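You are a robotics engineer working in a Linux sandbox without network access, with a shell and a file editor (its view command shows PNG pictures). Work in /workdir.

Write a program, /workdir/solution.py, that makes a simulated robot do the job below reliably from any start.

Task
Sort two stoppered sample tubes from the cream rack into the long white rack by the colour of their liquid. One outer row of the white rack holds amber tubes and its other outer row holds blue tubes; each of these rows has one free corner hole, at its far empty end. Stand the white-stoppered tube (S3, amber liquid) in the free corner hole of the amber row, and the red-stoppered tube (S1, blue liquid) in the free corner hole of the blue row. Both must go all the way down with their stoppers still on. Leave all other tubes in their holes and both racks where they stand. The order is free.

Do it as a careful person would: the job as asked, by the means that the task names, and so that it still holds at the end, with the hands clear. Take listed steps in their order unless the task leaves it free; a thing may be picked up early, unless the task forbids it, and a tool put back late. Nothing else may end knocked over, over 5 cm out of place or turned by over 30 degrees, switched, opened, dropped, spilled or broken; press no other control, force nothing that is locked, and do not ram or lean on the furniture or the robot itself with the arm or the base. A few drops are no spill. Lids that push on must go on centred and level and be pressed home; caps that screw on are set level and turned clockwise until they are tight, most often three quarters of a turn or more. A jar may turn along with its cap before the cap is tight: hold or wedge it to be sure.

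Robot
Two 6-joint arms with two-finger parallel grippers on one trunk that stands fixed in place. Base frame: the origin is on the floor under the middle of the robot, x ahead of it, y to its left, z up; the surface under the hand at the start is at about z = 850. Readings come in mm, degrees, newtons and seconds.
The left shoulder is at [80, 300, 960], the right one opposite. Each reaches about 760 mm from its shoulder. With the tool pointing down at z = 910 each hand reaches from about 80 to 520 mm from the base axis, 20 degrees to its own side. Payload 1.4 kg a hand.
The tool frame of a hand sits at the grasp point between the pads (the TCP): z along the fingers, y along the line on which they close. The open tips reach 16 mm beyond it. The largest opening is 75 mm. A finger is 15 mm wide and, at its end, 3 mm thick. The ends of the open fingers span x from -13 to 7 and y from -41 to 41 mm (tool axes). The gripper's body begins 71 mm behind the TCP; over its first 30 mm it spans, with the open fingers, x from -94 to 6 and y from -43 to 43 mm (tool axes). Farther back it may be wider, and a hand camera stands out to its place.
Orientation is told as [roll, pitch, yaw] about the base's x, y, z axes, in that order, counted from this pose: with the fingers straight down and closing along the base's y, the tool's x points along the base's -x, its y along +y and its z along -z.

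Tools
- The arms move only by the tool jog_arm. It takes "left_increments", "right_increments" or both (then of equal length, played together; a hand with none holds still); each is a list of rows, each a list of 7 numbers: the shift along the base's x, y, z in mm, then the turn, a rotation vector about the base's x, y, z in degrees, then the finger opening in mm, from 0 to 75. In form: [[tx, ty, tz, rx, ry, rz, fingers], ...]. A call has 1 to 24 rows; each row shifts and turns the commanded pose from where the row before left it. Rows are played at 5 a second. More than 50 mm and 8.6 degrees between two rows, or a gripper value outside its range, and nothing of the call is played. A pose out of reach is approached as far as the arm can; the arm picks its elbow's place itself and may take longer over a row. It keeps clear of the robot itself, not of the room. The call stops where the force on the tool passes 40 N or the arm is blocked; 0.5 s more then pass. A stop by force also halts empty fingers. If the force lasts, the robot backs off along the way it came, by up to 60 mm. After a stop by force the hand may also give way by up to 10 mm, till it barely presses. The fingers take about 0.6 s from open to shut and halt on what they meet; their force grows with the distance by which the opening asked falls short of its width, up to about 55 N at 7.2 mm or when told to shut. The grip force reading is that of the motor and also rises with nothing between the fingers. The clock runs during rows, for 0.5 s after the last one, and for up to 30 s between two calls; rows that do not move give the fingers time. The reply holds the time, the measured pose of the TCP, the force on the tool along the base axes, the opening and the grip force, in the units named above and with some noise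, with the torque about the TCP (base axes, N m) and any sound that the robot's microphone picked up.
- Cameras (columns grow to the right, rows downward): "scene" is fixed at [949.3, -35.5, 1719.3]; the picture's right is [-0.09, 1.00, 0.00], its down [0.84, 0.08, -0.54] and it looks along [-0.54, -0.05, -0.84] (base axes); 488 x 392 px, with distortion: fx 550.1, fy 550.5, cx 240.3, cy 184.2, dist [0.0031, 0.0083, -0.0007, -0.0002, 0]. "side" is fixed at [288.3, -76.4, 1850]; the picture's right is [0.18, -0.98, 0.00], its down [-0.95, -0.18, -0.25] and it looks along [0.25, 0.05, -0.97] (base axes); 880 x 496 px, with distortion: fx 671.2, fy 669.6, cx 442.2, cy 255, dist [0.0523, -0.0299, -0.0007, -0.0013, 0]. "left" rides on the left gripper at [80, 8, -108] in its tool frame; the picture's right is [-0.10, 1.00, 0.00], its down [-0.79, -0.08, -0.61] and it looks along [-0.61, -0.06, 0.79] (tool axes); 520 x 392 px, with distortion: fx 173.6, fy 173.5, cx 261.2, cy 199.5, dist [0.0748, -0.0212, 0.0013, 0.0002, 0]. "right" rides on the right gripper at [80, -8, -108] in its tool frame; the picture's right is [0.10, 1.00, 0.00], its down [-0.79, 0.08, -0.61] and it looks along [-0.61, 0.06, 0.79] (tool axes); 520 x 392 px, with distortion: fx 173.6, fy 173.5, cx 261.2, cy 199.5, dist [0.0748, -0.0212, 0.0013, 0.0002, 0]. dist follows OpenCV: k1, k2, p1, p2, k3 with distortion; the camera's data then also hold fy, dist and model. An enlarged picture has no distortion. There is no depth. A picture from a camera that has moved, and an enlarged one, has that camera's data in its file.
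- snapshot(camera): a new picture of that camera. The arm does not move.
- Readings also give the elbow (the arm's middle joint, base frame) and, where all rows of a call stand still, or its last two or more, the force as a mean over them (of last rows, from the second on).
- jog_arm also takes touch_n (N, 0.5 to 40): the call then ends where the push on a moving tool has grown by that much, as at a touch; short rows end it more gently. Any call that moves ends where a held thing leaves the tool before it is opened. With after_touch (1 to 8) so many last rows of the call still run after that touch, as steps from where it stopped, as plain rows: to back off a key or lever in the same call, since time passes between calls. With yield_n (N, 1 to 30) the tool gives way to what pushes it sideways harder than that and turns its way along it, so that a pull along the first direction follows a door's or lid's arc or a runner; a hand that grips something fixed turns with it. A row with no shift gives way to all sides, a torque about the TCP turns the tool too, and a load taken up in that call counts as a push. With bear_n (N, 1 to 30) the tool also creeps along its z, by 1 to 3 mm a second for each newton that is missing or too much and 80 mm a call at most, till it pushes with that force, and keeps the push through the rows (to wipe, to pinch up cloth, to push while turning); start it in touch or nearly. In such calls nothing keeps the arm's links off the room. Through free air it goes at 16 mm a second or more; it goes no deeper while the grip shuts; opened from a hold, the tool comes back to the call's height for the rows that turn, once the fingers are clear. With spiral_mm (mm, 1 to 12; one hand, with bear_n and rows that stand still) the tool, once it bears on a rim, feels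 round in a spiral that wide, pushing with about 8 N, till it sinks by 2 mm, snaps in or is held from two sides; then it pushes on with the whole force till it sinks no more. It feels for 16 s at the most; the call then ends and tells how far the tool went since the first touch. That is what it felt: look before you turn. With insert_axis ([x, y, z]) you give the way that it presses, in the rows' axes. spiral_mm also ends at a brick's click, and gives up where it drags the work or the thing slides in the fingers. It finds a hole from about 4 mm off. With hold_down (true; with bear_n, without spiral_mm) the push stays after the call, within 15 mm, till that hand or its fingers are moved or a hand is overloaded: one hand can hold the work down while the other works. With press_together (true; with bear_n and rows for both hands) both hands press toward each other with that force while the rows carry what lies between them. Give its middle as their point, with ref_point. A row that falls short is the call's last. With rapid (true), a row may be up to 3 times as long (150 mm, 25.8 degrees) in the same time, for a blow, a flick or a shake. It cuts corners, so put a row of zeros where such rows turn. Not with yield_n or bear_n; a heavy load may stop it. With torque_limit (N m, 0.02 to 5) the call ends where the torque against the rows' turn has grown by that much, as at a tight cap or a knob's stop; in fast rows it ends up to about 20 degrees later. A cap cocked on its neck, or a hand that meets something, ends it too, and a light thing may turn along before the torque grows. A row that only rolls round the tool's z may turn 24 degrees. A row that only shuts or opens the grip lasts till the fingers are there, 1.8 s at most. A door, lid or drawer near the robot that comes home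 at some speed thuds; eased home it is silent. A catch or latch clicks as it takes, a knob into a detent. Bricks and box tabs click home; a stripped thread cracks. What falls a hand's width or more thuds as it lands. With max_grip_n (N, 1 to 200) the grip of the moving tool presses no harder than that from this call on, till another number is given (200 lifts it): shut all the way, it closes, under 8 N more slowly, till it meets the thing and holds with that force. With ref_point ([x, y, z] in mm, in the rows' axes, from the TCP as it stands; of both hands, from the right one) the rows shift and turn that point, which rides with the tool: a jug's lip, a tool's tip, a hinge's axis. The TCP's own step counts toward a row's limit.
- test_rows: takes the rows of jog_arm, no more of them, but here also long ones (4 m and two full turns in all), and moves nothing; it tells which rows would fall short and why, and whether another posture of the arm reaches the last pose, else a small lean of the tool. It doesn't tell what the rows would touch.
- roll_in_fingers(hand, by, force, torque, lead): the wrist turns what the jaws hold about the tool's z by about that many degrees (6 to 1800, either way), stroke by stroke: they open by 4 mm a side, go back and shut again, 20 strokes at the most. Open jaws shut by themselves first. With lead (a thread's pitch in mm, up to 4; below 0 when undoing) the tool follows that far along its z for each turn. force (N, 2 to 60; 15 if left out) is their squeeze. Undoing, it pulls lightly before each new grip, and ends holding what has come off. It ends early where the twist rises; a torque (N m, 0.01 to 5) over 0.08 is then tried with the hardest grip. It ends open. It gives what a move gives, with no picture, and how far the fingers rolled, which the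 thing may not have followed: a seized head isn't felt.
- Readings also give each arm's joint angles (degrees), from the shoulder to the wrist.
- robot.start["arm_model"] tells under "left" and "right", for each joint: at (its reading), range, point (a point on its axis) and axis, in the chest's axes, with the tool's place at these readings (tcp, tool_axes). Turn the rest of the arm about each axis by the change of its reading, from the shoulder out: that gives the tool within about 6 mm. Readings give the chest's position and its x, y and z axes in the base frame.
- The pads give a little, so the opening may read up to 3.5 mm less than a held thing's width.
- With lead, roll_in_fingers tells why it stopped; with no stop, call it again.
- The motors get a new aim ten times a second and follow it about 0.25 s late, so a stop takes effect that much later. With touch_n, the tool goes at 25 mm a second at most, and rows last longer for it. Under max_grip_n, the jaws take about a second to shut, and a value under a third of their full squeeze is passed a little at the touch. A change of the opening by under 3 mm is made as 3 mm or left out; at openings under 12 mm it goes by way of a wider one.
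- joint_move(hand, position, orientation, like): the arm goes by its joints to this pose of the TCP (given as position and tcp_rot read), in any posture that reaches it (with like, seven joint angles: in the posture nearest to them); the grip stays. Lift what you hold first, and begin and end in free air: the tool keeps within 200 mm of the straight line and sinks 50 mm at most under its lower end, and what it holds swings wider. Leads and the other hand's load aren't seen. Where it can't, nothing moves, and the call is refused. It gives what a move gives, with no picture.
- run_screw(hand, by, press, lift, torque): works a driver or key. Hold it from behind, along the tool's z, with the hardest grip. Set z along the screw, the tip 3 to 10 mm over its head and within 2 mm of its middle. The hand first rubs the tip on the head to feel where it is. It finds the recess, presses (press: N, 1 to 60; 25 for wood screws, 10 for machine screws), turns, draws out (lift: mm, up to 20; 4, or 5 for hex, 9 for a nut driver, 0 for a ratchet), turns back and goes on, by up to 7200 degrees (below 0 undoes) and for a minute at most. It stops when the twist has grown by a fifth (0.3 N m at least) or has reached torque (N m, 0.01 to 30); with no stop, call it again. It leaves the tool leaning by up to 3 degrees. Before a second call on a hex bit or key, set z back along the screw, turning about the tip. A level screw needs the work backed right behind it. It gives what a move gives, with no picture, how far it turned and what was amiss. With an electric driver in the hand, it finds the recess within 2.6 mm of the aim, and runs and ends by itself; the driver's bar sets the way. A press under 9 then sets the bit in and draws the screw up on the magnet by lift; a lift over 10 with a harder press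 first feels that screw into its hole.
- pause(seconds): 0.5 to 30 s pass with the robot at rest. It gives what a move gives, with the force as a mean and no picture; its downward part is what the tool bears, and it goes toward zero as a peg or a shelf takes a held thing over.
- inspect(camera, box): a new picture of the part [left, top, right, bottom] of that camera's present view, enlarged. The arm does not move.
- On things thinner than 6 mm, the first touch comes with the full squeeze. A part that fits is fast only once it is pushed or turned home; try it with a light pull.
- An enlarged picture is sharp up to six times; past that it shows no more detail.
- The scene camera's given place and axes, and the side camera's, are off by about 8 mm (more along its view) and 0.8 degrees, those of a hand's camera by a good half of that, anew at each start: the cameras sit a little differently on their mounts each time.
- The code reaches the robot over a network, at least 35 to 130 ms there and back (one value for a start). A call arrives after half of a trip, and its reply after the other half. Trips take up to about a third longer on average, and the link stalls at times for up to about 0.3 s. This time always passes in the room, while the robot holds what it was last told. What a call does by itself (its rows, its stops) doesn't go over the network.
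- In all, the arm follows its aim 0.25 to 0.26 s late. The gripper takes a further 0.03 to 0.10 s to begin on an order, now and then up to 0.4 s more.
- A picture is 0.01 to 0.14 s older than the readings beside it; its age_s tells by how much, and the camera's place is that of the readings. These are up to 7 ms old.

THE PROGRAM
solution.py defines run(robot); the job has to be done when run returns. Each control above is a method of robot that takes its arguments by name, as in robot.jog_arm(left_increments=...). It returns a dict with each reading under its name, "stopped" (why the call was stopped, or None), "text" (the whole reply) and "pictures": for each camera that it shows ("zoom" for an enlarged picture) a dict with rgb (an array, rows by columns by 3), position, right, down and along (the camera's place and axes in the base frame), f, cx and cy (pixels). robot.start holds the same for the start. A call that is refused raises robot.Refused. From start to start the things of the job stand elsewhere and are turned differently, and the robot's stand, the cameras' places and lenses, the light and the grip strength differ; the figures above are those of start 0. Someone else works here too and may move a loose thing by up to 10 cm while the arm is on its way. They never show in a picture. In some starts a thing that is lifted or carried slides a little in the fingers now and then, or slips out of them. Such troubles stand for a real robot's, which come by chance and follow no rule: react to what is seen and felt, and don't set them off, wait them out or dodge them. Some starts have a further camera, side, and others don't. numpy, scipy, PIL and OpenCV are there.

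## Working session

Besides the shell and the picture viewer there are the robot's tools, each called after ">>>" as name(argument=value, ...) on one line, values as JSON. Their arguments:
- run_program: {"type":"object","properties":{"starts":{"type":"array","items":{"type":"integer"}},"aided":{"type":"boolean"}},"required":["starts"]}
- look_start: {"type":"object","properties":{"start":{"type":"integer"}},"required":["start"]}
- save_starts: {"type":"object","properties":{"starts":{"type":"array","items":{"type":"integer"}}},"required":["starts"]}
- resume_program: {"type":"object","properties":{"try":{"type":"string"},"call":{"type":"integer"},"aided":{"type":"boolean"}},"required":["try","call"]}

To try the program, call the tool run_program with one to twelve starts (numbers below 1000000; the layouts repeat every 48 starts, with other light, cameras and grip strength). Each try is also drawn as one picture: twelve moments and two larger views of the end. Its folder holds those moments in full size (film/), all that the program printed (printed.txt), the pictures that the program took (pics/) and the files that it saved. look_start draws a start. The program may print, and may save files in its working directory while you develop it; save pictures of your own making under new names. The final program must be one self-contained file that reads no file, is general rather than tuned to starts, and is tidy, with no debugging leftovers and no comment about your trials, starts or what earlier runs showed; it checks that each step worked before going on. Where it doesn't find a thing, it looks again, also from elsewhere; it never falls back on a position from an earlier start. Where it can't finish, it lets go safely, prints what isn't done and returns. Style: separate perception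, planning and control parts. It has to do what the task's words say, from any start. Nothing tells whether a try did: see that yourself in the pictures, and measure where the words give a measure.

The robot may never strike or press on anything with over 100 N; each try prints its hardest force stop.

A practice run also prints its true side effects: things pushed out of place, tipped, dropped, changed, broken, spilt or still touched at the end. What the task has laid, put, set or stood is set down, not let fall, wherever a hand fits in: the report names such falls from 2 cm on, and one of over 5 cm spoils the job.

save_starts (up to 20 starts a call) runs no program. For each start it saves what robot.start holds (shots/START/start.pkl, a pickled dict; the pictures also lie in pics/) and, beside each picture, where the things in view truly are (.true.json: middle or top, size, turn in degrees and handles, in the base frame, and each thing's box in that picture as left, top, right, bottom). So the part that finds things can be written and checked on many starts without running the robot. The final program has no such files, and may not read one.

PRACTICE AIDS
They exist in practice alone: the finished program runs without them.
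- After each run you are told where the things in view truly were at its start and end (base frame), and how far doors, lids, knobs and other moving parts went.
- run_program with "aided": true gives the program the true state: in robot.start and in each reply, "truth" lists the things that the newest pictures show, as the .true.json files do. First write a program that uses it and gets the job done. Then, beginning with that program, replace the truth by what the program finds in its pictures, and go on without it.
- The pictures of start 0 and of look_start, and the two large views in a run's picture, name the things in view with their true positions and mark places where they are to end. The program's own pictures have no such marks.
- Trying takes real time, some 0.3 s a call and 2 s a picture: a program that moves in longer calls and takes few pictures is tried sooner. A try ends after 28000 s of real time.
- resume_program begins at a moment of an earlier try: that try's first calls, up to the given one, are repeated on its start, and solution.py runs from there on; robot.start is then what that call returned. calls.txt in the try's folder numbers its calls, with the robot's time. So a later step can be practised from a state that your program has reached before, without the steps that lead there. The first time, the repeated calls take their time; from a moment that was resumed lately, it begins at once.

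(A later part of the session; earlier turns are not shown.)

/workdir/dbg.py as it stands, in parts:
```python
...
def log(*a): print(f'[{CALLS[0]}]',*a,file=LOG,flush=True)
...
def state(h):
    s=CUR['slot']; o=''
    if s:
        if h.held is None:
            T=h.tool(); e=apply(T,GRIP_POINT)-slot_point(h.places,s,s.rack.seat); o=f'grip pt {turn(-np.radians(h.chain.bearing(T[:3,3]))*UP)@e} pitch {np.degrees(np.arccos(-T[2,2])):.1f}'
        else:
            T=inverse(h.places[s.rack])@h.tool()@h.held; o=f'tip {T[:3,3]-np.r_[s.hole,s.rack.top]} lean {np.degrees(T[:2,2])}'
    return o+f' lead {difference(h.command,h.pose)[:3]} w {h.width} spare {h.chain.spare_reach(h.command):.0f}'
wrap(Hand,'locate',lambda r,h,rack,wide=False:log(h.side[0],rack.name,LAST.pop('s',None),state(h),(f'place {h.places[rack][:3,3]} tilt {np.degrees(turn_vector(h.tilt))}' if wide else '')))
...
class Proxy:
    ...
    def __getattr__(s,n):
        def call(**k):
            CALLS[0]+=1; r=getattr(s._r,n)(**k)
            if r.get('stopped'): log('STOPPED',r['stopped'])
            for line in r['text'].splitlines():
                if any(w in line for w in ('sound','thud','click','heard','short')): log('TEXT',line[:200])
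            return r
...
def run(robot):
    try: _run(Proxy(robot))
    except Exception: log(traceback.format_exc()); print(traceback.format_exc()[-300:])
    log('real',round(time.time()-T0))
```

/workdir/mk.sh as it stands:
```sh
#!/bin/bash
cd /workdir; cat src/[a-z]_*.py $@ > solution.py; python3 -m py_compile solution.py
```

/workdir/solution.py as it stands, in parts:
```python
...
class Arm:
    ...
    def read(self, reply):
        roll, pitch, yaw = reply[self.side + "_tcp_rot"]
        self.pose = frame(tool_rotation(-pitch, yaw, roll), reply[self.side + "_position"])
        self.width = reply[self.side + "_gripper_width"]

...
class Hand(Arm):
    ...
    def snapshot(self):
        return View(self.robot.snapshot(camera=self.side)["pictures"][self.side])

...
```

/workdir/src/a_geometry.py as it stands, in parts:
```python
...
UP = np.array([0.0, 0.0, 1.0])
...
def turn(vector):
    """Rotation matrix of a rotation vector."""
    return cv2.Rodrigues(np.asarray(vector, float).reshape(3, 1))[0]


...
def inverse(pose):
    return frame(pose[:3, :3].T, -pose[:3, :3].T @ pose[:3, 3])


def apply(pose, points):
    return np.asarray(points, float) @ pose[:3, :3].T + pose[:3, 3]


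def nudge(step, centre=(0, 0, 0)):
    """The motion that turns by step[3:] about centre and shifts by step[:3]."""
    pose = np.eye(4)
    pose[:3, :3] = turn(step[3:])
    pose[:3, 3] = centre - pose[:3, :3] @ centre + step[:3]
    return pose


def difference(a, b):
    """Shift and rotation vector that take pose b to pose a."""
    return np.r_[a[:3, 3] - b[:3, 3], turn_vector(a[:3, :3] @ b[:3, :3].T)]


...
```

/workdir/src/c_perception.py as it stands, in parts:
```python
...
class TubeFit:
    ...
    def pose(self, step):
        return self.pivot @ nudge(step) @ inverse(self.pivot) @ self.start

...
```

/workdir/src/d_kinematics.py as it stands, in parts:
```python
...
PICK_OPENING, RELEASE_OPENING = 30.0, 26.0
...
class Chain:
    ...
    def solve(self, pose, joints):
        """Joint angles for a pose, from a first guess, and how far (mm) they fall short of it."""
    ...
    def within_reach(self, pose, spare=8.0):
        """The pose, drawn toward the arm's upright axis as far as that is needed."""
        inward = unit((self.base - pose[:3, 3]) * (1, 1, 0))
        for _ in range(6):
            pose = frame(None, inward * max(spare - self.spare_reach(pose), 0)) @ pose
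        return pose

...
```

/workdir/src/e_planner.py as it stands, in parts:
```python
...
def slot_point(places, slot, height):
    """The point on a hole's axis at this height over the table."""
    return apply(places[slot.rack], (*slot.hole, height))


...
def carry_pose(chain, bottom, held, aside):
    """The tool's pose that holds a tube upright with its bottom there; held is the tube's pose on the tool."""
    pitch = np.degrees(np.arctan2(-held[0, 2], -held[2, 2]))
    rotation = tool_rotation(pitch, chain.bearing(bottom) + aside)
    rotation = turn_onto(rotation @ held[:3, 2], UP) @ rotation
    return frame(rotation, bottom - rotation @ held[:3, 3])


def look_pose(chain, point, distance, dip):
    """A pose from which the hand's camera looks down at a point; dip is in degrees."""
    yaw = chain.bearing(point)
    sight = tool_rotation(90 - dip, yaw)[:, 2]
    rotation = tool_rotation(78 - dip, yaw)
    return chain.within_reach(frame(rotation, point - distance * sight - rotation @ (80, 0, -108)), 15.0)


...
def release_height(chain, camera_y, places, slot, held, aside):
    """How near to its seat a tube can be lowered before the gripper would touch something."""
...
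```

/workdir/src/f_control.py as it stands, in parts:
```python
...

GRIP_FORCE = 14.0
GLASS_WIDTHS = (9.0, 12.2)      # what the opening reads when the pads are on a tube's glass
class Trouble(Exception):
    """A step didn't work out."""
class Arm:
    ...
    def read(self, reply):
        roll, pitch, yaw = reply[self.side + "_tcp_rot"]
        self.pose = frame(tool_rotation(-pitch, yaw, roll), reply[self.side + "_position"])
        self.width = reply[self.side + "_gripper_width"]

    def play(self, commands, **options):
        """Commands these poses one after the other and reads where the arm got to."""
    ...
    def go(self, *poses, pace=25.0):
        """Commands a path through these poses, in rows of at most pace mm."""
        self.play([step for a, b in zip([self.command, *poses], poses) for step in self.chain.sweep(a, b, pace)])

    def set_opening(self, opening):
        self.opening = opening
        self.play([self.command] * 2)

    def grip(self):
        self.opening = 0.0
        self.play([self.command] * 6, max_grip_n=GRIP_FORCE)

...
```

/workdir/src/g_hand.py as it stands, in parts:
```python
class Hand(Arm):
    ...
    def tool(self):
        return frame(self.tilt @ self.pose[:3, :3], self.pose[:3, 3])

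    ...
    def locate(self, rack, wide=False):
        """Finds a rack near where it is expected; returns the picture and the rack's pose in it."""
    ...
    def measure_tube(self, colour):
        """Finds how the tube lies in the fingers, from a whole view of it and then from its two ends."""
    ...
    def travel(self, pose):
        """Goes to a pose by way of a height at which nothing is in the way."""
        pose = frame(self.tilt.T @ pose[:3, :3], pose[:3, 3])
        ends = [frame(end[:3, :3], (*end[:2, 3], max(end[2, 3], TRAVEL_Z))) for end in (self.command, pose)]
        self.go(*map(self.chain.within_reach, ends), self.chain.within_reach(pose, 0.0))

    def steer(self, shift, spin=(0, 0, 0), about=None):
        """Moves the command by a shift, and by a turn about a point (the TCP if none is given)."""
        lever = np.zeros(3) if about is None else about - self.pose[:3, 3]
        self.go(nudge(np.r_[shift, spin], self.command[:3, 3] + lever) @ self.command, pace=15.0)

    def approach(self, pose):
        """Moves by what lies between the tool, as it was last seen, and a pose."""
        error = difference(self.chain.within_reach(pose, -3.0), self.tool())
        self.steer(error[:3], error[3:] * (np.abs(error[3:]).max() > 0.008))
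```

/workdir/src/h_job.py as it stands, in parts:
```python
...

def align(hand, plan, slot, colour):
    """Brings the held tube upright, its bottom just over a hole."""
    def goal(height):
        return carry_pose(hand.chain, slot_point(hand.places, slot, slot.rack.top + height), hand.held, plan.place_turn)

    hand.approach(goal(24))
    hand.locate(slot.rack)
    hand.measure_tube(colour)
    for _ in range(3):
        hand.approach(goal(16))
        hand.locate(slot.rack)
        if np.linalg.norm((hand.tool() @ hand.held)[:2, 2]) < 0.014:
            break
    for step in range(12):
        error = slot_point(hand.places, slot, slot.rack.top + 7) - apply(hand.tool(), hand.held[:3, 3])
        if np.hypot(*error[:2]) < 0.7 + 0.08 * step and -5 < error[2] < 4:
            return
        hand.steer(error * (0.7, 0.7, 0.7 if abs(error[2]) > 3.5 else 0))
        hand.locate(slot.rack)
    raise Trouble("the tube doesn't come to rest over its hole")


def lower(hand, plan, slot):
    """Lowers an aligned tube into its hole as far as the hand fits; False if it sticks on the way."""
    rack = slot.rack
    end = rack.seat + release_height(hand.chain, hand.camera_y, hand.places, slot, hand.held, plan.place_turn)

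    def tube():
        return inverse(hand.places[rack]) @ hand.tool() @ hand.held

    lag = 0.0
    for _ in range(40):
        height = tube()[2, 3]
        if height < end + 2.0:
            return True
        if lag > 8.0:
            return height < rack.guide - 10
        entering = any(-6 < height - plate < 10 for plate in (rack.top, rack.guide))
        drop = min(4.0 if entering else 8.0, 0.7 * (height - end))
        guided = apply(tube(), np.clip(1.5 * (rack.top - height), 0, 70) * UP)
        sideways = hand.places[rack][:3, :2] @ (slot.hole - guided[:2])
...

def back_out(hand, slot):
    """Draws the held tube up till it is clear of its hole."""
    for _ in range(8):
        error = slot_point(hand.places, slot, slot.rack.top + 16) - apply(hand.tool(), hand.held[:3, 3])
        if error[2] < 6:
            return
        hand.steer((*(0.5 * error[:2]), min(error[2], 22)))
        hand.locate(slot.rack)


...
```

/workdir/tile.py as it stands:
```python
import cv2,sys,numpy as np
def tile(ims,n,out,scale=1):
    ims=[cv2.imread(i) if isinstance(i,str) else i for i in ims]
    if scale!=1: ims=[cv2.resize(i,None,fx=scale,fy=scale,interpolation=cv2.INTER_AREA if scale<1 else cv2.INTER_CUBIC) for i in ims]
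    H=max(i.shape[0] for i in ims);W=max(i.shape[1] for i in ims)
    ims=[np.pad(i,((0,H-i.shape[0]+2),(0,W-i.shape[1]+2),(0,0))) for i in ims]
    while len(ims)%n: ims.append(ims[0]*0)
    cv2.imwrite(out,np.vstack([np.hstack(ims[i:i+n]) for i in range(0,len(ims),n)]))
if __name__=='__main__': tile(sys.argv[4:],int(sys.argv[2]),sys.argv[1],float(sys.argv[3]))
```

```bash
cd /workdir && cat exp8.py; grep -n "\[" runs/012_start9/printed.txt | sed -n 15,18p | cut -c1-600; ls runs/012_start9/pics | grep png | tr '\n' ' ' | cut -c1-2500; echo; ls runs/010_start9/pics | grep png | tr '\n' ' '; ls runs/010_start9 runs/012_start9 runs/009_start0
```

```text
def run(robot):
    H,W=setup(robot)
    for a,hole,colour,pitch,force in ((H['left'],[-13,65],BLUE,55,4),(H['right'],[-13,13],AMBER,62,15)):
        held=pick(robot,a,hole,pitch,force); goal=white.goals[colour]
        a.places['white']=frame(None,(a.places['cream'][:3,3]-W['cream'][:3,3])*[0,0,1])@W['white']
        a.go(a.as_read(grip_pose(a,white,goal,pitch-10,up=140)))
        print('look',a.locate(white,.18)[1])
        a.go(a.as_read(grip_pose(a,white,goal,pitch,up=105)))
        def tip():
            v,s=a.locate(white,.04); OUT.append(('rackview',a.hand+'R',pic(v),a.tool(),a.mount,dict(a.places),a.width,held))
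            return apply(inverse(a.places['white'])@a.tool()@held,[0,0,0])-goal-[0,0,66]
        def shift(d): a.play([frame(None,a.places['white'][:3,:3]@d)@a.command])
        for up in (22,14): shift([0,0,up]-tip())
        for off in ([0,0],[0,-2 if colour==BLUE else 2],[2.5,0],[-2.5,0]):
            for k in range(8):
                e=np.r_[off,7]-tip()
                if np.hypot(*e[:2])<.6 and abs(e[2])<3: break
                shift(e*[.8,.8,.7])
            print('off',off,k,e,scene(robot,apply(W['white'],goal+[0,0,100]),f'{colour} {off}'))
            closeups(robot,a,held,f'{colour} {off}')
            line=''
            for k in range(6):
                shift([0,0,-4]); line+=f' {tip()}'
            print(line,a.force,a.width); closeups(robot,a,held,f'{colour} {off} in'); print(scene(robot,apply(W['white'],goal+[0,0,100]),f'{colour} {off} in'))
            shift([0,0,40])
        for k in range(8):
            e=np.r_[0,0,7]-tip()
            if np.hypot(*e[:2])<.6 and abs(e[2])<3: break
            shift(e*[.8,.8,.7])
        line=''
        for k in range(14):
            t=tip(); line+=f' {t}'
            if t[2]<-56: break
            shift([-t[0]*.5,-t[1]*.5,-min(7,t[2]+59)])
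        print(line)
        a.set_opening(20); a.go(frame(None,[0,0,60])@a.command)
        a.go(frame(tool_rotation(80,0),a.chain.base+[470,0,1120]))
    save()
16:[('s', 383.0, 154.0, 905.0, 1), ('s', 526.0, 7.0, 937.0, 2), ('t', 522.0, 5.0, 1042.0, 3)]
17: [-0.1 -0.5  9.4] [0.1 1.1 0.5] [ 1.2  0.6 -4.4] [ -0.6   1.8 -14.6] [  0.2   1.2 -20. ] [  1.2   0.5 -23.3] [  0.7   0.8 -30.1] [  0.1   1.2 -37.1] [  0.6   0.9 -42.3] [  1.2   0.5 -45.9] [ -0.1   1.2 -53.7] [  0.6   0.3 -59.5]
18:gripped 13.0 0.7 [1.  1.3 0.9]
20:off [0, 0] 7 [-2.1  0.3  1.3] [('s', 602.0, -205.0, 1003.0, 5), ('s', 526.0, 7.0, 937.0, 2), ('t', 597.0, -205.0, 1055.0, 6)]
000_left.png 000_right.png 000_scene.png 000_side.png 004_zoom.png 008_zoom.png 010_left.png 011_zoom.png 013_zoom.png 016_zoom.png 018_zoom.png 020_zoom.png 022_zoom.png 026_zoom.png 027_zoom.png 028_zoom.png 029_zoom.png 034_zoom.png 035_zoom.png 036_zoom.png 039_left.png 040_zoom.png 042_zoom.png 044_zoom.png 046_zoom.png 049_zoom.png 051_zoom.png 053_zoom.png 055_zoom.png 057_zoom.png 059_zoom.png 062_zoom.png 064_zoom.png 065_zoom.png 066_zoom.png 067_zoom.png 069_zoom.png 071_zoom.png 074_zoom.png 076_zoom.png 078_zoom.png 080_zoom.png 081_zoom.png 082_zoom.png 083_zoom.png 084_zoom.png 086_zoom.png 089_zoom.png 091_zoom.png 093_zoom.png 095_zoom.png 097_zoom.png 099_zoom.png 102_zoom.png 104_zoom.png 105_zoom.png 106_zoom.png 107_zoom.png 109_zoom.png 111_zoom.png 113_zoom.png 116_zoom.png 118_zoom.png 120_zoom.png 121_zoom.png 122_zoom.png 123_zoom.png 124_zoom.png 126_zoom.png 128_zoom.png 131_zoom.png 133_zoom.png 135_zoom.png 137_zoom.png 139_zoom.png 141_zoom.png 144_zoom.png 145_zoom.png 146_zoom.png 147_zoom.png 149_zoom.png 151_zoom.png 153_zoom.png 155_zoom.png 158_zoom.png 160_zoom.png 161_zoom.png 162_zoom.png 163_zoom.png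 164_zoom.png 166_zoom.png 168_zoom.png 170_zoom.png 173_zoom.png 175_zoom.png 177_zoom.png 179_zoom.png 181_zoom.png 183_zoom.png 184_zoom.png 185_zoom.png 187_zoom.png 189_zoom.png 191_zoom.png 193_zoom.png 195_zoom.png 197_zoom.png 200_zoom.png 201_zoom.png 202_zoom.png 203_zoom.png 204_zoom.png 206_zoom.png 208_zoom.png 210_zoom.png 212_zoom.png 213_zoom.png 216_zoom.png 218_zoom.png 220_zoom.png 222_zoom.png 224_zoom.png 226_zoom.png 229_zoom.png 231_zoom.png 233_zoom.png 235_zoom.png 237_zoom.png 244_right.png 245_zoom.png 247_zoom.png 249_zoom.png 251_zoom.png 253_zoom.png 255_zoom.png 259_zoom.png 260_zoom.png 261_zoom.png 262_zoom.png 268_zoom.png 269_zoom.png 270_zoom.png 272_right.png 273_zoom.png 275_zoom.png 278_zoom.png 280_zoom.png 282_zoom.png 284_zoom.png 286_zoom.png 288_zoom.png 290_zoom.png 292_zoom.png 295_zoom.png 297_zoom.png 298_zoom.png 299_zoom.png 300_zoom.png 302_zoom.png 304_zoom.png 306_zoom.png 308_zoom.png 310_zoom.png 312_zoom.png 313_zoom.png 314_zoom.png 315_zoom.png 316_zoom.png 319_zoom.png 321_zoom.png 323_zoom.png 325_zoom.png 327_zoom.png 329_zoom.png 331_zoom.png 332_zoom.png 333_zoom.png 334_zoom.png 335_zoom.png 337_zoom.png 339_zoom.png 342_zoom.png 344_zoom.png 346_zoom.png 348_zoom.png 349_zoom.png 350_zoom.png 351_zoom.png 352_zoom.png 354_zoom.png 356_zoom.png 358_zoom.png 

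000_left.png 000_right.png 000_scene.png 000_side.png 004_zoom.png 008_zoom.png 010_right.png 011_zoom.png 014_zoom.png 016_zoom.png 018_zoom.png 020_zoom.png 023_zoom.png 024_zoom.png 026_zoom.png 027_zoom.png 028_zoom.png 033_zoom.png 034_zoom.png 037_right.png 038_zoom.png 040_zoom.png 042_zoom.png 044_zoom.png 045_zoom.png 046_zoom.png 049_zoom.png 051_zoom.png 052_zoom.png 053_zoom.png 055_zoom.png 057_zoom.png 058_zoom.png 059_zoom.png 061_zoom.png 064_zoom.png 066_zoom.png 068_zoom.png 070_zoom.png 074_zoom.png 077_left.png 078_zoom.png 081_zoom.png 083_zoom.png 085_zoom.png 087_zoom.png 090_zoom.png 091_zoom.png 093_zoom.png 094_zoom.png 095_zoom.png 100_zoom.png 101_zoom.png 104_left.png 105_zoom.png 107_zoom.png 109_zoom.png 111_zoom.png 112_zoom.png 113_zoom.png 116_zoom.png 118_zoom.png 119_zoom.png 120_zoom.png 122_zoom.png 124_zoom.png 125_zoom.png 126_zoom.png 128_zoom.png 131_zoom.png 133_zoom.png 135_zoom.png 137_zoom.png 141_zoom.png runs/009_start0:
calls.txt
film
film.png
out.pkl
pics
printed.txt
solution.py

runs/010_start9:
calls.txt
film
film.png
out.pkl
pics
printed.txt
solution.py

runs/012_start9:
calls.txt
film
film.png
out.pkl
pics
printed.txt
solution.py
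```

```bash
cd /workdir && python3 - <<'EOF'
from tile import tile
import cv2
ims=[cv2.imread(f'runs/012_start9/pics/{n:03d}_zoom.png')[::-1,::-1] for n in (212,216,218,220,222,224,226,229)]+[cv2.imread(f'runs/010_start9/pics/{n:03d}_zoom.png')[::-1,::-1] for n in (55,57,61,64,66,68,70,105)]
tile(ims,4,'v/a.png',0.75)
EOF
```

```text
(no output)
```

View /workdir/v/a.png

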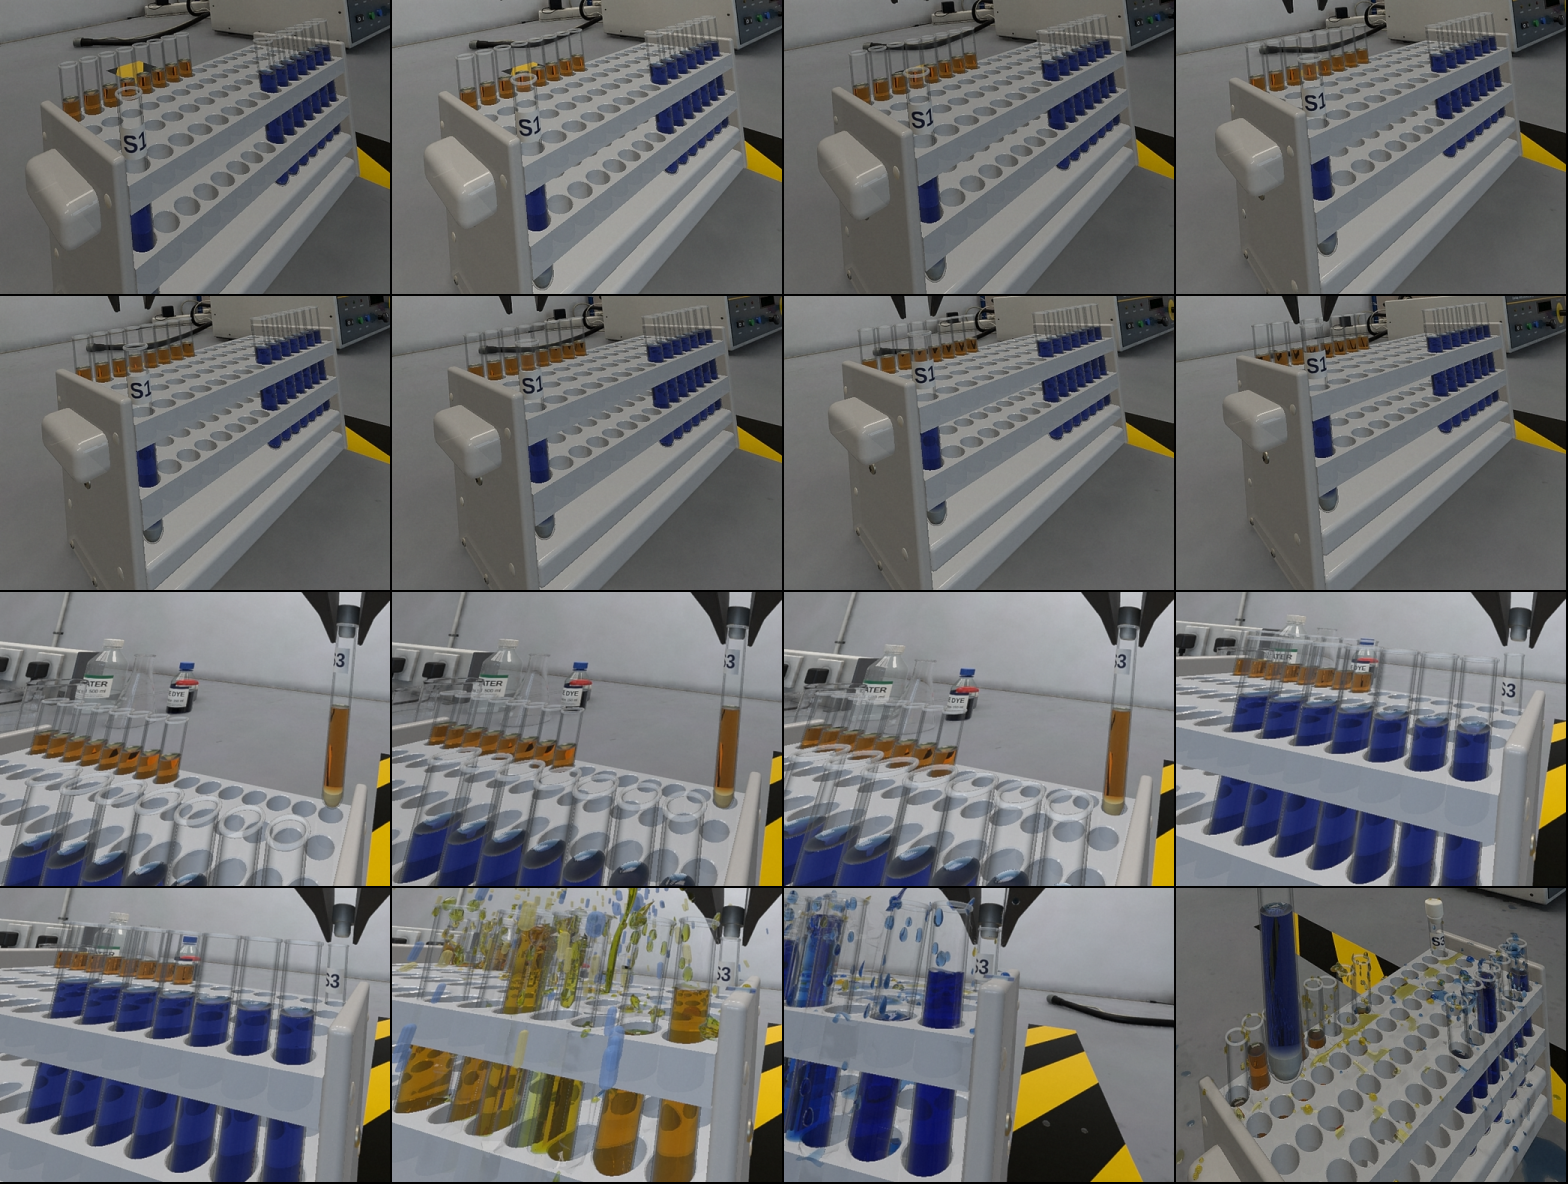

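```bash
cd /workdir && cat runs/015_start9/pics/092_zoom.json; cat > expr.py <<'EOF'
import time, numpy as np, cv2
def run(robot):
    print(list(robot.start.keys()))
    def look(tag,r):
        t=time.time()
        z=robot.inspect(camera='left',box=[100,0,360,196])
        im=z['pictures']['zoom']['rgb']; cv2.imwrite(f'z_{tag}.png',im[::-1,::-1,::-1])
        s=robot.snapshot(camera='scene')
        tr=[(x['name'][:7],x.get('centre',x.get('top')),x.get('tilt')) for x in s.get('truth',[]) if x['name'][:5] in('sampl','white')]
        print(tag,r['time_s'],r['left_position'],r['left_tcp_rot'],r['left_wrist_force'],r['left_wrist_torque'],r['left_gripper_width'],tr)
    t=time.time(); r=robot.pause(seconds=3); print('real',round(time.time()-t,1)); look('p',r)
    for k in range(10):
        t=time.time(); r=robot.jog_arm(left_increments=[[0,0,-1.5,0,0,0,0]]+[[0,0,0,0,0,0,0]]*2); dt=time.time()-t
        print('real',round(dt,1)); look(k,r)
        if dt>8: break
EOF
cp expr.py solution.py
```

```text
{"position": [410.5, 87.5, 974.5], "right": [0.566, 0.8206, 0.0789], "down": [-0.3302, 0.138, 0.9338], "along": [0.7554, -0.5546, 0.3491], "f": 418.9, "cx": 378.8, "cy": 459.6, "age_s": 0.093}
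```

>>> resume_program(try="015_start9", call=80, aided=true)

```text
start 9: the program ran to its end; ended at 88 s after 33 calls; force stops 0; side effects: sample is still touched; picture: runs/016_start9/film.png
truly, at the start (base frame, mm): sample tube middle [383.0, 154.0, 905.0], turned -90.0 degrees; white rack back row hole 15 top [592.0, -206.0, 887.0], turned -90.0 degrees; sample tube middle [383.0, 206.0, 905.0], turned -90.0 degrees; white rack front row hole 1 top [526.0, 6.0, 887.0], turned -90.0 degrees; tube stopper middle [383.0, 206.0, 957.0], turned -90.0 degrees; glass test tube middle [408.0, 179.0, 905.0], turned -90.0 degrees; cream tube rack middle [396.0, 140.0, 881.0], turned -90.0 degrees; tube stopper middle [383.0, 154.0, 957.0], turned -90.0 degrees; glass test tube middle [528.0, -206.0, 937.0], turned -90.0 degrees; glass test tube middle [408.0, 128.0, 905.0], turned -90.0 degrees; glass test tube middle [528.0, -191.0, 937.0], turned -90.0 degrees; glass test tube middle [528.0, -176.0, 937.0], turned -90.0 degrees; glass test tube middle [528.0, -161.0, 937.0], turned -90.0 degrees; glass test tube middle [527.0, -145.0, 937.0], turned -90.0 degrees; glass test tube middle [527.0, -130.0, 937.0], turned -90.0 degrees; blank tube middle [383.0, 76.0, 905.0], turned -90.0 degrees
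truly, at the end (base frame, mm): sample tube middle [381.0, 153.0, 905.0], turned -89.0 degrees; white rack back row hole 15 top [592.0, -206.0, 887.0], turned -90.0 degrees; sample tube middle [525.0, 7.0, 965.0], turned -106.0 degrees; white rack front row hole 1 top [526.0, 6.0, 887.0], turned -90.0 degrees; tube stopper middle [524.0, 8.0, 1017.0], turned -106.0 degrees; glass test tube middle [592.0, 7.0, 937.0], turned -90.0 degrees; glass test tube middle [592.0, -8.0, 937.0], turned -90.0 degrees; glass test tube middle [592.0, -23.0, 937.0], turned -90.0 degrees; glass test tube middle [592.0, -39.0, 937.0], turned -90.0 degrees; glass test tube middle [592.0, -54.0, 937.0], turned -90.0 degrees; glass test tube middle [592.0, -69.0, 937.0], turned -90.0 degrees; glass test tube middle [592.0, -84.0, 937.0], turned -90.0 degrees; glass test tube middle [527.0, -115.0, 937.0], turned -90.0 degrees; glass test tube middle [592.0, -99.0, 937.0], turned -90.0 degrees; white test tube rack middle [559.0, -91.0, 908.0], turned -90.0 degrees; glass test tube middle [527.0, -130.0, 937.0], turned -90.0 degrees
truly, parts that move: vortex mixer speed dial turns from 0 (shut) to 140 (open) degrees: 0 at the start, 0 to 0 on the way, 0 at the end; vortex mixer mode dial turns from 0 (shut) to 100 (open) degrees: 50 at the start, 50 to 50 on the way, 50 at the end; vortex mixer cup slides from 0 (shut) to 3 (open) mm: -0 at the start, -0 to -0 on the way, -0 at the end
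', [525.0, 8.0, 978.0], 2), ('white r', [526.0, 6.0, 887.0], None), ('white t', [559.0, -91.0, 908.0], 0)]
real 4.6
2 77.8 [513.2, 12.5, 1013.7] [-2.8, -72.6, -30.3] [0.3, -0.5, 1.8] [0.08, 0.07, 0.04] 11.2 [('sample ', [381.0, 153.0, 905.0], 1), ('white r', [592.0, -206.0, 887.0], None), ('sample ', [525.0, 8.0, 976.0], 2), ('white r', [526.0, 6.0, 887.0], None), ('white t', [559.0, -91.0, 908.0], 0)]
real 2.9
3 79.2 [513.4, 12.5, 1011.4] [-2.8, -72.5, -30.3] [0.0, -1.4, 1.7] [0.04, 0.08, 0.03] 11.2 [('sample ', [381.0, 153.0, 905.0], 1), ('white r', [592.0, -206.0, 887.0], None), ('sample ', [525.0, 8.0, 974.0], 2), ('white r', [526.0, 6.0, 887.0], None), ('white t', [559.0, -91.0, 908.0], 0)]
real 2.9
4 80.7 [513.4, 12.0, 1008.9] [-2.8, -72.4, -30.3] [0.8, -0.6, 1.4] [0.05, 0.06, -0.01] 11.2 [('sample ', [381.0, 153.0, 905.0], 1), ('white r', [592.0, -206.0, 887.0], None), ('sample ', [525.0, 8.0, 971.0], 2), ('white r', [526.0, 6.0, 887.0], None), ('white t', [559.0, -91.0, 908.0], 0)]
real 4.0
5 82.1 [513.0, 11.6, 1007.9] [-2.8, -72.5, -30.3] [1.6, -0.6, 2.3] [0.05, 0.08, -0.02] 11.2 [('sample ', [381.0, 153.0, 905.0], 1), ('white r', [592.0, -206.0, 887.0], None), ('sample ', [525.0, 8.0, 971.0], 2), ('white r', [526.0, 6.0, 887.0], None), ('white t', [559.0, -91.0, 908.0], 0)]
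real 3.0
6 83.5 [513.0, 11.8, 1007.1] [-2.8, -72.6, -30.3] [1.0, -0.5, 2.2] [0.09, 0.07, 0.01] 11.2 [('sample ', [381.0, 153.0, 905.0], 1), ('white r', [592.0, -206.0, 887.0], None), ('sample ', [525.0, 8.0, 970.0], 2), ('white r', [526.0, 6.0, 887.0], None), ('white t', [559.0, -91.0, 908.0], 0)]
real 2.8
7 84.9 [513.3, 11.9, 1005.4] [-2.8, -72.4, -30.3] [0.3, 0.2, 2.3] [0.07, 0.12, -0.02] 11.2 [('sample ', [381.0, 153.0, 905.0], 1), ('white r', [592.0, -206.0, 887.0], None), ('sample ', [525.0, 7.0, 968.0], 2), ('white r', [526.0, 6.0, 887.0], None), ('white t', [559.0, -91.0, 908.0], 0)]
real 4.4
8 86.3 [513.2, 11.8, 1003.5] [-2.8, -72.5, -30.3] [0.7, 0.0, 2.0] [0.07, 0.05, 0.0] 11.2 [('sample ', [381.0, 153.0, 905.0], 1), ('white r', [592.0, -206.0, 887.0], None), ('sample ', [525.0, 7.0, 966.0], 2), ('white r', [526.0, 6.0, 887.0], None), ('white t', [559.0, -91.0, 908.0], 0)]
real 3.2
9 87.7 [513.2, 11.8, 1002.1] [-2.8, -72.5, -30.3] [-0.3, -0.7, 1.5] [0.04, 0.1, -0.03] 11.2 [('sample ', [381.0, 153.0, 905.0], 1), ('white r', [592.0, -206.0, 887.0], None), ('sample ', [525.0, 7.0, 965.0], 2), ('white r', [526.0, 6.0, 887.0], None), ('white t', [559.0, -91.0, 908.0], 0)]
```

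```bash
cd /workdir && head -3 runs/016_start9/printed.txt | cut -c1-700; cat > expr.py <<'EOF'
import time, numpy as np, cv2
def run(robot):
    out=open('log.txt','w')
    def look(tag,r,dt):
        z=robot.inspect(camera='left',box=[100,0,360,196])
        im=z['pictures']['zoom']['rgb']; cv2.imwrite(f'z_{tag}.png',im[::-1,::-1,::-1])
        s=robot.snapshot(camera='scene')
        tr=[(x['name'][:7],x.get('centre',x.get('top')),x.get('tilt')) for x in s.get('truth',[]) if x['name'][:5] in('sampl','white') and x.get('centre',x.get('top'))[0]>500]
        print(tag,round(dt,1),r['time_s'],r['left_position'],r['left_tcp_rot'],r['left_wrist_force'],r['left_gripper_width'],tr,file=out,flush=True)
    for k,row in enumerate([[0,0,-8],[0,0,-4],[0,0,-4],[0,0,-8],[0,0,-8]]):
        t=time.time(); r=robot.jog_arm(left_increments=[row+[0,0,0,0]]); dt=time.time()-t
        look(k,r,dt)
        if dt>12: break
EOF
cp expr.py solution.py
```

```text
['stopped', 'text', 'time_s', 'left_position', 'left_tcp_rot', 'left_wrist_force', 'left_wrist_torque', 'left_gripper_width', 'left_finger_force', 'left_joint angles', 'left_elbow', 'right_position', 'right_tcp_rot', 'right_wrist_force', 'right_wrist_torque', 'right_gripper_width', 'right_finger_force', 'right_joint angles', 'right_elbow', 'chest position', 'chest axes', '2.41 times; it has an f, cx and cy of its own', 'truth', 'pictures', 'arm_model']
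real 11.3
p 73.7 [513.1, 12.6, 1018.3] [-2.8, -72.6, -30.3] [-0.1, 0.4, 1.5] [0.02, 0.08, 0.02] 11.2 [('sample ', [381.0, 153.0, 905.0], 1), ('white r', [592.0, -206.0, 887.0], None), ('sample ', [525.0, 8.0, 981.0], 2), ('white r', [526.0, 6.0, 887.0], None), ('white t', [559.0, -91.0, 908.0], 0)]
```

>>> resume_program(try="015_start9", call=80, aided=true)

```text
start 9: the program ran to its end; ended at 71 s after 3 calls; force stops 0; side effects: spilled 28 ml or g; sample is still touched; something was spilt; picture: runs/017_start9/film.png
truly, at the start (base frame, mm): sample tube middle [383.0, 154.0, 905.0], turned -90.0 degrees; white rack back row hole 15 top [592.0, -206.0, 887.0], turned -90.0 degrees; sample tube middle [383.0, 206.0, 905.0], turned -90.0 degrees; white rack front row hole 1 top [526.0, 6.0, 887.0], turned -90.0 degrees; tube stopper middle [383.0, 206.0, 957.0], turned -90.0 degrees; glass test tube middle [408.0, 179.0, 905.0], turned -90.0 degrees; cream tube rack middle [396.0, 140.0, 881.0], turned -90.0 degrees; tube stopper middle [383.0, 154.0, 957.0], turned -90.0 degrees; glass test tube middle [528.0, -206.0, 937.0], turned -90.0 degrees; glass test tube middle [408.0, 128.0, 905.0], turned -90.0 degrees; glass test tube middle [528.0, -191.0, 937.0], turned -90.0 degrees; glass test tube middle [528.0, -176.0, 937.0], turned -90.0 degrees; glass test tube middle [528.0, -161.0, 937.0], turned -90.0 degrees; glass test tube middle [527.0, -145.0, 937.0], turned -90.0 degrees; glass test tube middle [527.0, -130.0, 937.0], turned -90.0 degrees; blank tube middle [383.0, 76.0, 905.0], turned -90.0 degrees
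truly, at the end (base frame, mm): sample tube middle [381.0, 153.0, 905.0], turned -89.0 degrees; white rack back row hole 15 top [592.0, -205.0, 887.0], turned -90.0 degrees; sample tube middle [525.0, 8.0, 972.0], turned -106.0 degrees; white rack front row hole 1 top [526.0, 7.0, 887.0], turned -90.0 degrees; tube stopper middle [523.0, 9.0, 1024.0], turned -106.0 degrees; glass test tube middle [591.0, 8.0, 937.0], turned -7.0 degrees; glass test tube middle [591.0, -9.0, 938.0], turned -72.0 degrees; glass test tube middle [590.0, -24.0, 938.0], turned -72.0 degrees; glass test tube middle [592.0, -42.0, 937.0], turned -146.0 degrees; glass test tube middle [590.0, -49.0, 937.0], turned -108.0 degrees; glass test tube middle [590.0, -74.0, 937.0], turned -90.0 degrees; glass test tube middle [592.0, -88.0, 938.0], turned -72.0 degrees; glass test tube middle [527.0, -117.0, 938.0], turned -90.0 degrees; glass test tube middle [591.0, -101.0, 937.0], turned -72.0 degrees; white test tube rack middle [559.0, -90.0, 908.0], turned -90.0 degrees; glass test tube middle [528.0, -134.0, 937.0], turned -107.0 degrees
```

```bash
cd /workdir && cat runs/017_start9/log.txt
```

```text
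0 43.8 70.9 [513.0, 12.6, 1009.6] [-2.8, -72.4, -30.3] [0.0, -0.7, 2.0] 11.2 [('white r', [592.0, -205.0, 887.0], None), ('sample ', [525.0, 8.0, 972.0], 2), ('white r', [526.0, 7.0, 887.0], None), ('white t', [559.0, -90.0, 908.0], 0)]
```

```bash
cd /workdir && python3 - <<'EOF'
s=open('expr.py').read()
s=s.replace("[[0,0,-8],[0,0,-4],[0,0,-4],[0,0,-8],[0,0,-8]]","[[-.75,-1.3,0]]*16")
open('solution.py','w').write(s)
EOF
```

```text
(no output)
```

>>> resume_program(try="015_start9", call=80, aided=true)

```text
start 9: the program ran to its end; ended at 79 s after 27 calls; force stops 0; side effects: spilled 29 ml or g; sample is still touched; something was spilt; picture: runs/018_start9/film.png
truly, at the start (base frame, mm): sample tube middle [383.0, 154.0, 905.0], turned -90.0 degrees; white rack back row hole 15 top [592.0, -206.0, 887.0], turned -90.0 degrees; sample tube middle [383.0, 206.0, 905.0], turned -90.0 degrees; white rack front row hole 1 top [526.0, 6.0, 887.0], turned -90.0 degrees; tube stopper middle [383.0, 206.0, 957.0], turned -90.0 degrees; glass test tube middle [408.0, 179.0, 905.0], turned -90.0 degrees; cream tube rack middle [396.0, 140.0, 881.0], turned -90.0 degrees; tube stopper middle [383.0, 154.0, 957.0], turned -90.0 degrees; glass test tube middle [528.0, -206.0, 937.0], turned -90.0 degrees; glass test tube middle [408.0, 128.0, 905.0], turned -90.0 degrees; glass test tube middle [528.0, -191.0, 937.0], turned -90.0 degrees; glass test tube middle [528.0, -176.0, 937.0], turned -90.0 degrees; glass test tube middle [528.0, -161.0, 937.0], turned -90.0 degrees; glass test tube middle [527.0, -145.0, 937.0], turned -90.0 degrees; glass test tube middle [527.0, -130.0, 937.0], turned -90.0 degrees; blank tube middle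 [383.0, 76.0, 905.0], turned -90.0 degrees
truly, at the end (base frame, mm): sample tube middle [381.0, 153.0, 905.0], turned -89.0 degrees; white rack back row hole 15 top [592.0, -206.0, 887.0], turned -90.0 degrees; sample tube middle [524.0, 5.0, 979.0], turned -105.0 degrees; white rack front row hole 1 top [525.0, 6.0, 887.0], turned -90.0 degrees; tube stopper middle [522.0, 5.0, 1031.0], turned -105.0 degrees; glass test tube middle [591.0, 6.0, 937.0], turned -74.0 degrees; glass test tube middle [590.0, -7.0, 937.0], turned -108.0 degrees; glass test tube middle [590.0, -22.0, 937.0], turned -54.0 degrees; glass test tube middle [590.0, -37.0, 937.0], turned -124.0 degrees; glass test tube middle [591.0, -54.0, 937.0], turned -78.0 degrees; glass test tube middle [590.0, -68.0, 938.0], turned -108.0 degrees; glass test tube middle [526.0, -115.0, 937.0], turned -109.0 degrees; glass test tube middle [592.0, -89.0, 937.0], turned -90.0 degrees; glass test tube middle [590.0, -103.0, 938.0], turned -72.0 degrees; glass test tube middle [526.0, -133.0, 937.0], turned -108.0 degrees; white test tube rack middle [559.0, -91.0, 908.0], turned -90.0 degrees
```

```bash
cd /workdir && cat runs/018_start9/log.txt
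```

```text
0 3.2 70.9 [512.3, 11.5, 1017.5] [-2.8, -72.6, -30.4] [0.0, -0.3, 3.1] 11.2 [('white r', [592.0, -206.0, 887.0], None), ('sample ', [525.0, 8.0, 980.0], 2), ('white r', [526.0, 6.0, 887.0], None), ('white t', [559.0, -91.0, 908.0], 0)]
1 3.3 71.9 [511.9, 11.0, 1017.6] [-2.8, -72.6, -30.4] [0.3, 0.8, 1.0] 11.2 [('white r', [592.0, -206.0, 887.0], None), ('sample ', [525.0, 8.0, 980.0], 2), ('white r', [526.0, 6.0, 887.0], None), ('white t', [559.0, -91.0, 908.0], 0)]
2 3.3 72.9 [512.1, 10.6, 1016.9] [-2.5, -72.5, -30.5] [5.4, -1.7, 2.5] 11.2 [('white r', [592.0, -206.0, 887.0], None), ('sample ', [525.0, 8.0, 979.0], 2), ('white r', [526.0, 6.0, 887.0], None), ('white t', [559.0, -91.0, 908.0], 0)]
3 2.9 73.9 [512.0, 10.4, 1016.6] [-2.3, -72.5, -30.6] [0.4, 0.7, 1.7] 11.2 [('white r', [592.0, -206.0, 887.0], None), ('sample ', [525.0, 8.0, 979.0], 2), ('white r', [526.0, 6.0, 887.0], None), ('white t', [559.0, -91.0, 908.0], 0)]
4 2.8 74.9 [511.7, 9.9, 1016.4] [-1.7, -72.5, -30.8] [-0.4, 0.8, 1.2] 11.2 [('white r', [592.0, -206.0, 887.0], None), ('sample ', [525.0, 7.0, 979.0], 2), ('white r', [526.0, 6.0, 887.0], None), ('white t', [559.0, -91.0, 908.0], 0)]
5 3.2 75.9 [511.4, 9.5, 1016.4] [-1.3, -72.5, -31.0] [1.0, 1.3, 2.6] 11.2 [('white r', [592.0, -206.0, 887.0], None), ('sample ', [525.0, 7.0, 979.0], 2), ('white r', [526.0, 6.0, 887.0], None), ('white t', [559.0, -91.0, 908.0], 0)]
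6 3.3 76.9 [511.4, 9.0, 1016.5] [-1.1, -72.5, -31.1] [2.0, 0.5, 2.3] 11.2 [('white r', [592.0, -206.0, 887.0], None), ('sample ', [525.0, 7.0, 979.0], 2), ('white r', [526.0, 6.0, 887.0], None), ('white t', [559.0, -91.0, 908.0], 0)]
7 2.7 77.9 [510.9, 8.5, 1016.2] [-0.6, -72.5, -31.2] [-0.3, 1.7, 0.9] 11.2 [('white r', [592.0, -206.0, 887.0], None), ('sample ', [524.0, 7.0, 979.0], 2), ('white r', [526.0, 6.0, 887.0], None), ('white t', [559.0, -91.0, 908.0], 0)]
8 53.5 78.9 [510.0, 7.1, 1016.3] [-0.4, -72.6, -31.4] [0.6, 1.5, 2.7] 11.2 [('white r', [592.0, -206.0, 887.0], None), ('sample ', [524.0, 5.0, 979.0], 2), ('white r', [525.0, 6.0, 887.0], None), ('white t', [559.0, -91.0, 908.0], 0)]
```

```bash
cd /workdir && tail -1 runs/014_start9/log.txt && python3 - <<'EOF'
p='src/h_job.py'; s=open(p).read()
a=s.index('def align('); b=s.index('def back_out(')
s=s[:a]+'''def align(hand, plan, slot, colour):
    """Brings the held tube upright, its bottom some way over a hole."""
    def goal(height):
        return carry_pose(hand.chain, slot_point(hand.places, slot, slot.rack.top + height), hand.held, plan.place_turn)

    hand.approach(goal(42))
    hand.locate(slot.rack)
    hand.measure_tube(colour)
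    hand.approach(goal(38))
    hand.locate(slot.rack)


def lower(hand, plan, slot):
    """Eases the held tube down along a hole's axis as far as the hand fits; False if it sticks on the way."""
    rack = slot.rack
    end = rack.seat + release_height(hand.chain, hand.camera_y, hand.places, slot, hand.held, plan.place_turn)
    lag = waited = 0.0
    for _ in range(70):
        tube = inverse(hand.places[rack]) @ hand.tool() @ hand.held
        height = tube[2, 3]
        if height < end + 1.5:
            return True
        if lag > 8.0:
            return height < rack.guide - 10
        pivot = np.clip(rack.top - height, 0, 50) / 2 * UP
        miss = np.r_[slot.hole - apply(tube, pivot)[:2], 0]
        spin = np.cross(tube[:3, 2], UP)
        error = np.linalg.norm(miss) + 35 * np.linalg.norm(spin)
        gap = min((height - plate for plate in (rack.top, rack.guide) if height - plate > -5), default=np.inf)
        drop = np.clip(gap / 3, 3.0, 6.0)
        if -1 < gap < 7 and error > 1.1 + 0.1 * waited:
            drop, waited = 0.5, waited + 1
        to_base = hand.places[rack][:3, :3]
        hand.creep(to_base @ (0.6 * miss - drop * UP), to_base @ spin * 0.5, apply(hand.tool() @ hand.held, pivot))
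        hand.locate(rack)
        sunk = height - (inverse(hand.places[rack]) @ hand.tool() @ hand.held)[2, 3]
        lag = max(lag + drop - sunk - 0.5, 0.0) if height - sunk < rack.top + 1.5 else 0.0
    return False


def place(hand, plan, slot, colour):
    """Stands the held tube in a slot and backs away."""
    hand.travel(look_pose(hand.chain, slot_point(hand.places, slot, slot.rack.top), 250.0, 40.0))
    hand.locate(slot.rack, wide=True)
    hand.measure_tube(colour)
    hand.go(hand.chain.within_reach(
        carry_pose(hand.chain, slot_point(hand.places, slot, slot.rack.top + 62), hand.held, plan.place_turn), 0.0))
    hand.locate(slot.rack)
    for _ in range(4):
        align(hand, plan, slot, colour)
        if lower(hand, plan, slot):
            break
        back_out(hand, slot)
    else:
        raise Trouble("the tube sticks in its hole")
    hand.set_opening(RELEASE_OPENING)
    hand.held = None
    hand.steer(35 * UP - 20 * hand.tool()[:3, 2])


'''+s[b:]
open(p,'w').write(s)
p='src/g_hand.py'; s=open(p).read()
s=s.replace('''    def steer(self, shift, spin=(0, 0, 0), about=None):
        """Moves the command by a shift, and by a turn about a point (the TCP if none is given)."""
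        lever = np.zeros(3) if about is None else about - self.pose[:3, 3]
        self.go(nudge(np.r_[shift, spin], self.command[:3, 3] + lever) @ self.command, pace=15.0)
''','''    def steer(self, shift, spin=(0, 0, 0)):
        """Moves the command by a shift and a turn."""
        self.go(nudge(np.r_[shift, spin], self.command[:3, 3]) @ self.command, pace=15.0)

    def creep(self, shift, spin, about):
        """Moves the command very slowly by a shift and by a turn about a point."""
        centre = about + self.command[:3, 3] - self.pose[:3, 3]
        count = int(np.ceil(max(np.linalg.norm(shift), 150 * np.linalg.norm(spin), 1.0) / CREEP_PACE))
        self.play([nudge(np.r_[shift, spin] * t, centre) @ self.command for t in np.arange(1, count + 1) / count])
''')
open(p,'w').write(s)
p='src/f_control.py'; s=open(p).read()
s=s.replace('GRIP_FORCE = 14.0','GRIP_FORCE = 3.0\nCREEP_PACE = 0.8        # mm a row').replace('[self.command] * 6, max','[self.command] * 9, max')
s=s.replace('''        self.width = reply''','''        self.joints = np.radians(reply[self.side + "_joint angles"])[self.chain.used]
        self.width = reply''')
open(p,'w').write(s)
s=open('dbg.py').read()
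s=s.replace("return o+f' lead {difference(h.command,h.pose)[:3]} w","jl=np.degrees(h.chain.solve(h.command,h.joints)[0]-h.chain.solve(h.pose,h.joints)[0])\n    return o+f' lead {difference(h.command,h.pose)[:3]} J {np.degrees(h.joints)} jl {jl*10} F {np.array(LAST.get(h.side))} w")
s=s.replace("CALLS[0]+=1; r=getattr(s._r,n)(**k)","CALLS[0]+=1; t=time.time(); r=getattr(s._r,n)(**k)\n            LAST.update({h:r.get(h+'_wrist_force') for h in ('left','right')})\n            if n=='jog_arm' and time.time()-t>20+4*len(k.get('left_increments') or k.get('right_increments'))*.2: log('SLOW',time.time()-t); raise SystemError('blow-up?')")
s=s.replace("print(traceback.format_exc()[-300:])","print(traceback.format_exc()[-120:])").replace("log(traceback.format_exc());","log(traceback.format_exc()[-700:]);")
open('dbg.py','w').write(s)
EOF
./mk.sh dbg.py
```

```text
[289] real 395
```

>>> run_program(starts=[9])

```text
start 9: the program ran to its end; ended at 203 s after 194 calls; force stops 0; side effects: spilled 30 ml or g; something was spilt; picture: runs/019_start9/film.png
truly, at the start (base frame, mm): sample tube middle [383.0, 154.0, 905.0], turned -90.0 degrees; white rack back row hole 15 top [592.0, -206.0, 887.0], turned -90.0 degrees; sample tube middle [383.0, 206.0, 905.0], turned -90.0 degrees; white rack front row hole 1 top [526.0, 6.0, 887.0], turned -90.0 degrees; tube stopper middle [383.0, 206.0, 957.0], turned -90.0 degrees; glass test tube middle [408.0, 179.0, 905.0], turned -90.0 degrees; cream tube rack middle [396.0, 140.0, 881.0], turned -90.0 degrees; tube stopper middle [383.0, 154.0, 957.0], turned -90.0 degrees; glass test tube middle [528.0, -206.0, 937.0], turned -90.0 degrees; glass test tube middle [408.0, 128.0, 905.0], turned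 -90.0 degrees; glass test tube middle [528.0, -191.0, 937.0], turned -90.0 degrees; glass test tube middle [528.0, -176.0, 937.0], turned -90.0 degrees; glass test tube middle [528.0, -161.0, 937.0], turned -90.0 degrees; glass test tube middle [527.0, -145.0, 937.0], turned -90.0 degrees; glass test tube middle [527.0, -130.0, 937.0], turned -90.0 degrees; blank tube middle [383.0, 76.0, 905.0], turned -90.0 degrees
truly, at the end (base frame, mm): sample tube middle [591.0, -208.0, 937.0], turned -136.0 degrees; white rack back row hole 15 top [591.0, -209.0, 887.0], turned -90.0 degrees; sample tube middle [526.0, 4.0, 937.0], turned -106.0 degrees; white rack front row hole 1 top [527.0, 4.0, 887.0], turned -90.0 degrees; tube stopper middle [591.0, -208.0, 989.0], turned -136.0 degrees; glass test tube middle [527.0, -209.0, 937.0], turned -81.0 degrees; glass test tube middle [527.0, -192.0, 937.0], turned -91.0 degrees; glass test tube middle [526.0, -177.0, 937.0], turned -72.0 degrees; glass test tube middle [526.0, -162.0, 939.0], turned -108.0 degrees; glass test tube middle [527.0, -147.0, 938.0], turned -90.0 degrees; glass test tube middle [526.0, -131.0, 937.0], turned -74.0 degrees; glass test tube middle [590.0, -104.0, 938.0], turned -18.0 degrees; glass test tube middle [526.0, -117.0, 938.0], turned -84.0 degrees; glass test tube middle [591.0, -89.0, 938.0], turned -90.0 degrees; white test tube rack middle [559.0, -94.0, 908.0], turned -90.0 degrees; glass test tube middle [591.0, -72.0, 937.0], turned -143.0 degrees
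truly, parts that move: vortex mixer speed dial turns from 0 (shut) to 140 (open) degrees: 0 at the start, 0 to 0 on the way, 0 at the end; vortex mixer mode dial turns from 0 (shut) to 100 (open) degrees: 50 at the start, 50 to 50 on the way, 50 at the end; vortex mixer cup slides from 0 (shut) to 3 (open) mm: -0 at the start, -0 to -0 on the way, -0 at the end
                                                                    ^^^^^^^^^^^^^^^^^^^^^^^^^^^^^
SystemError: blow-up?
```

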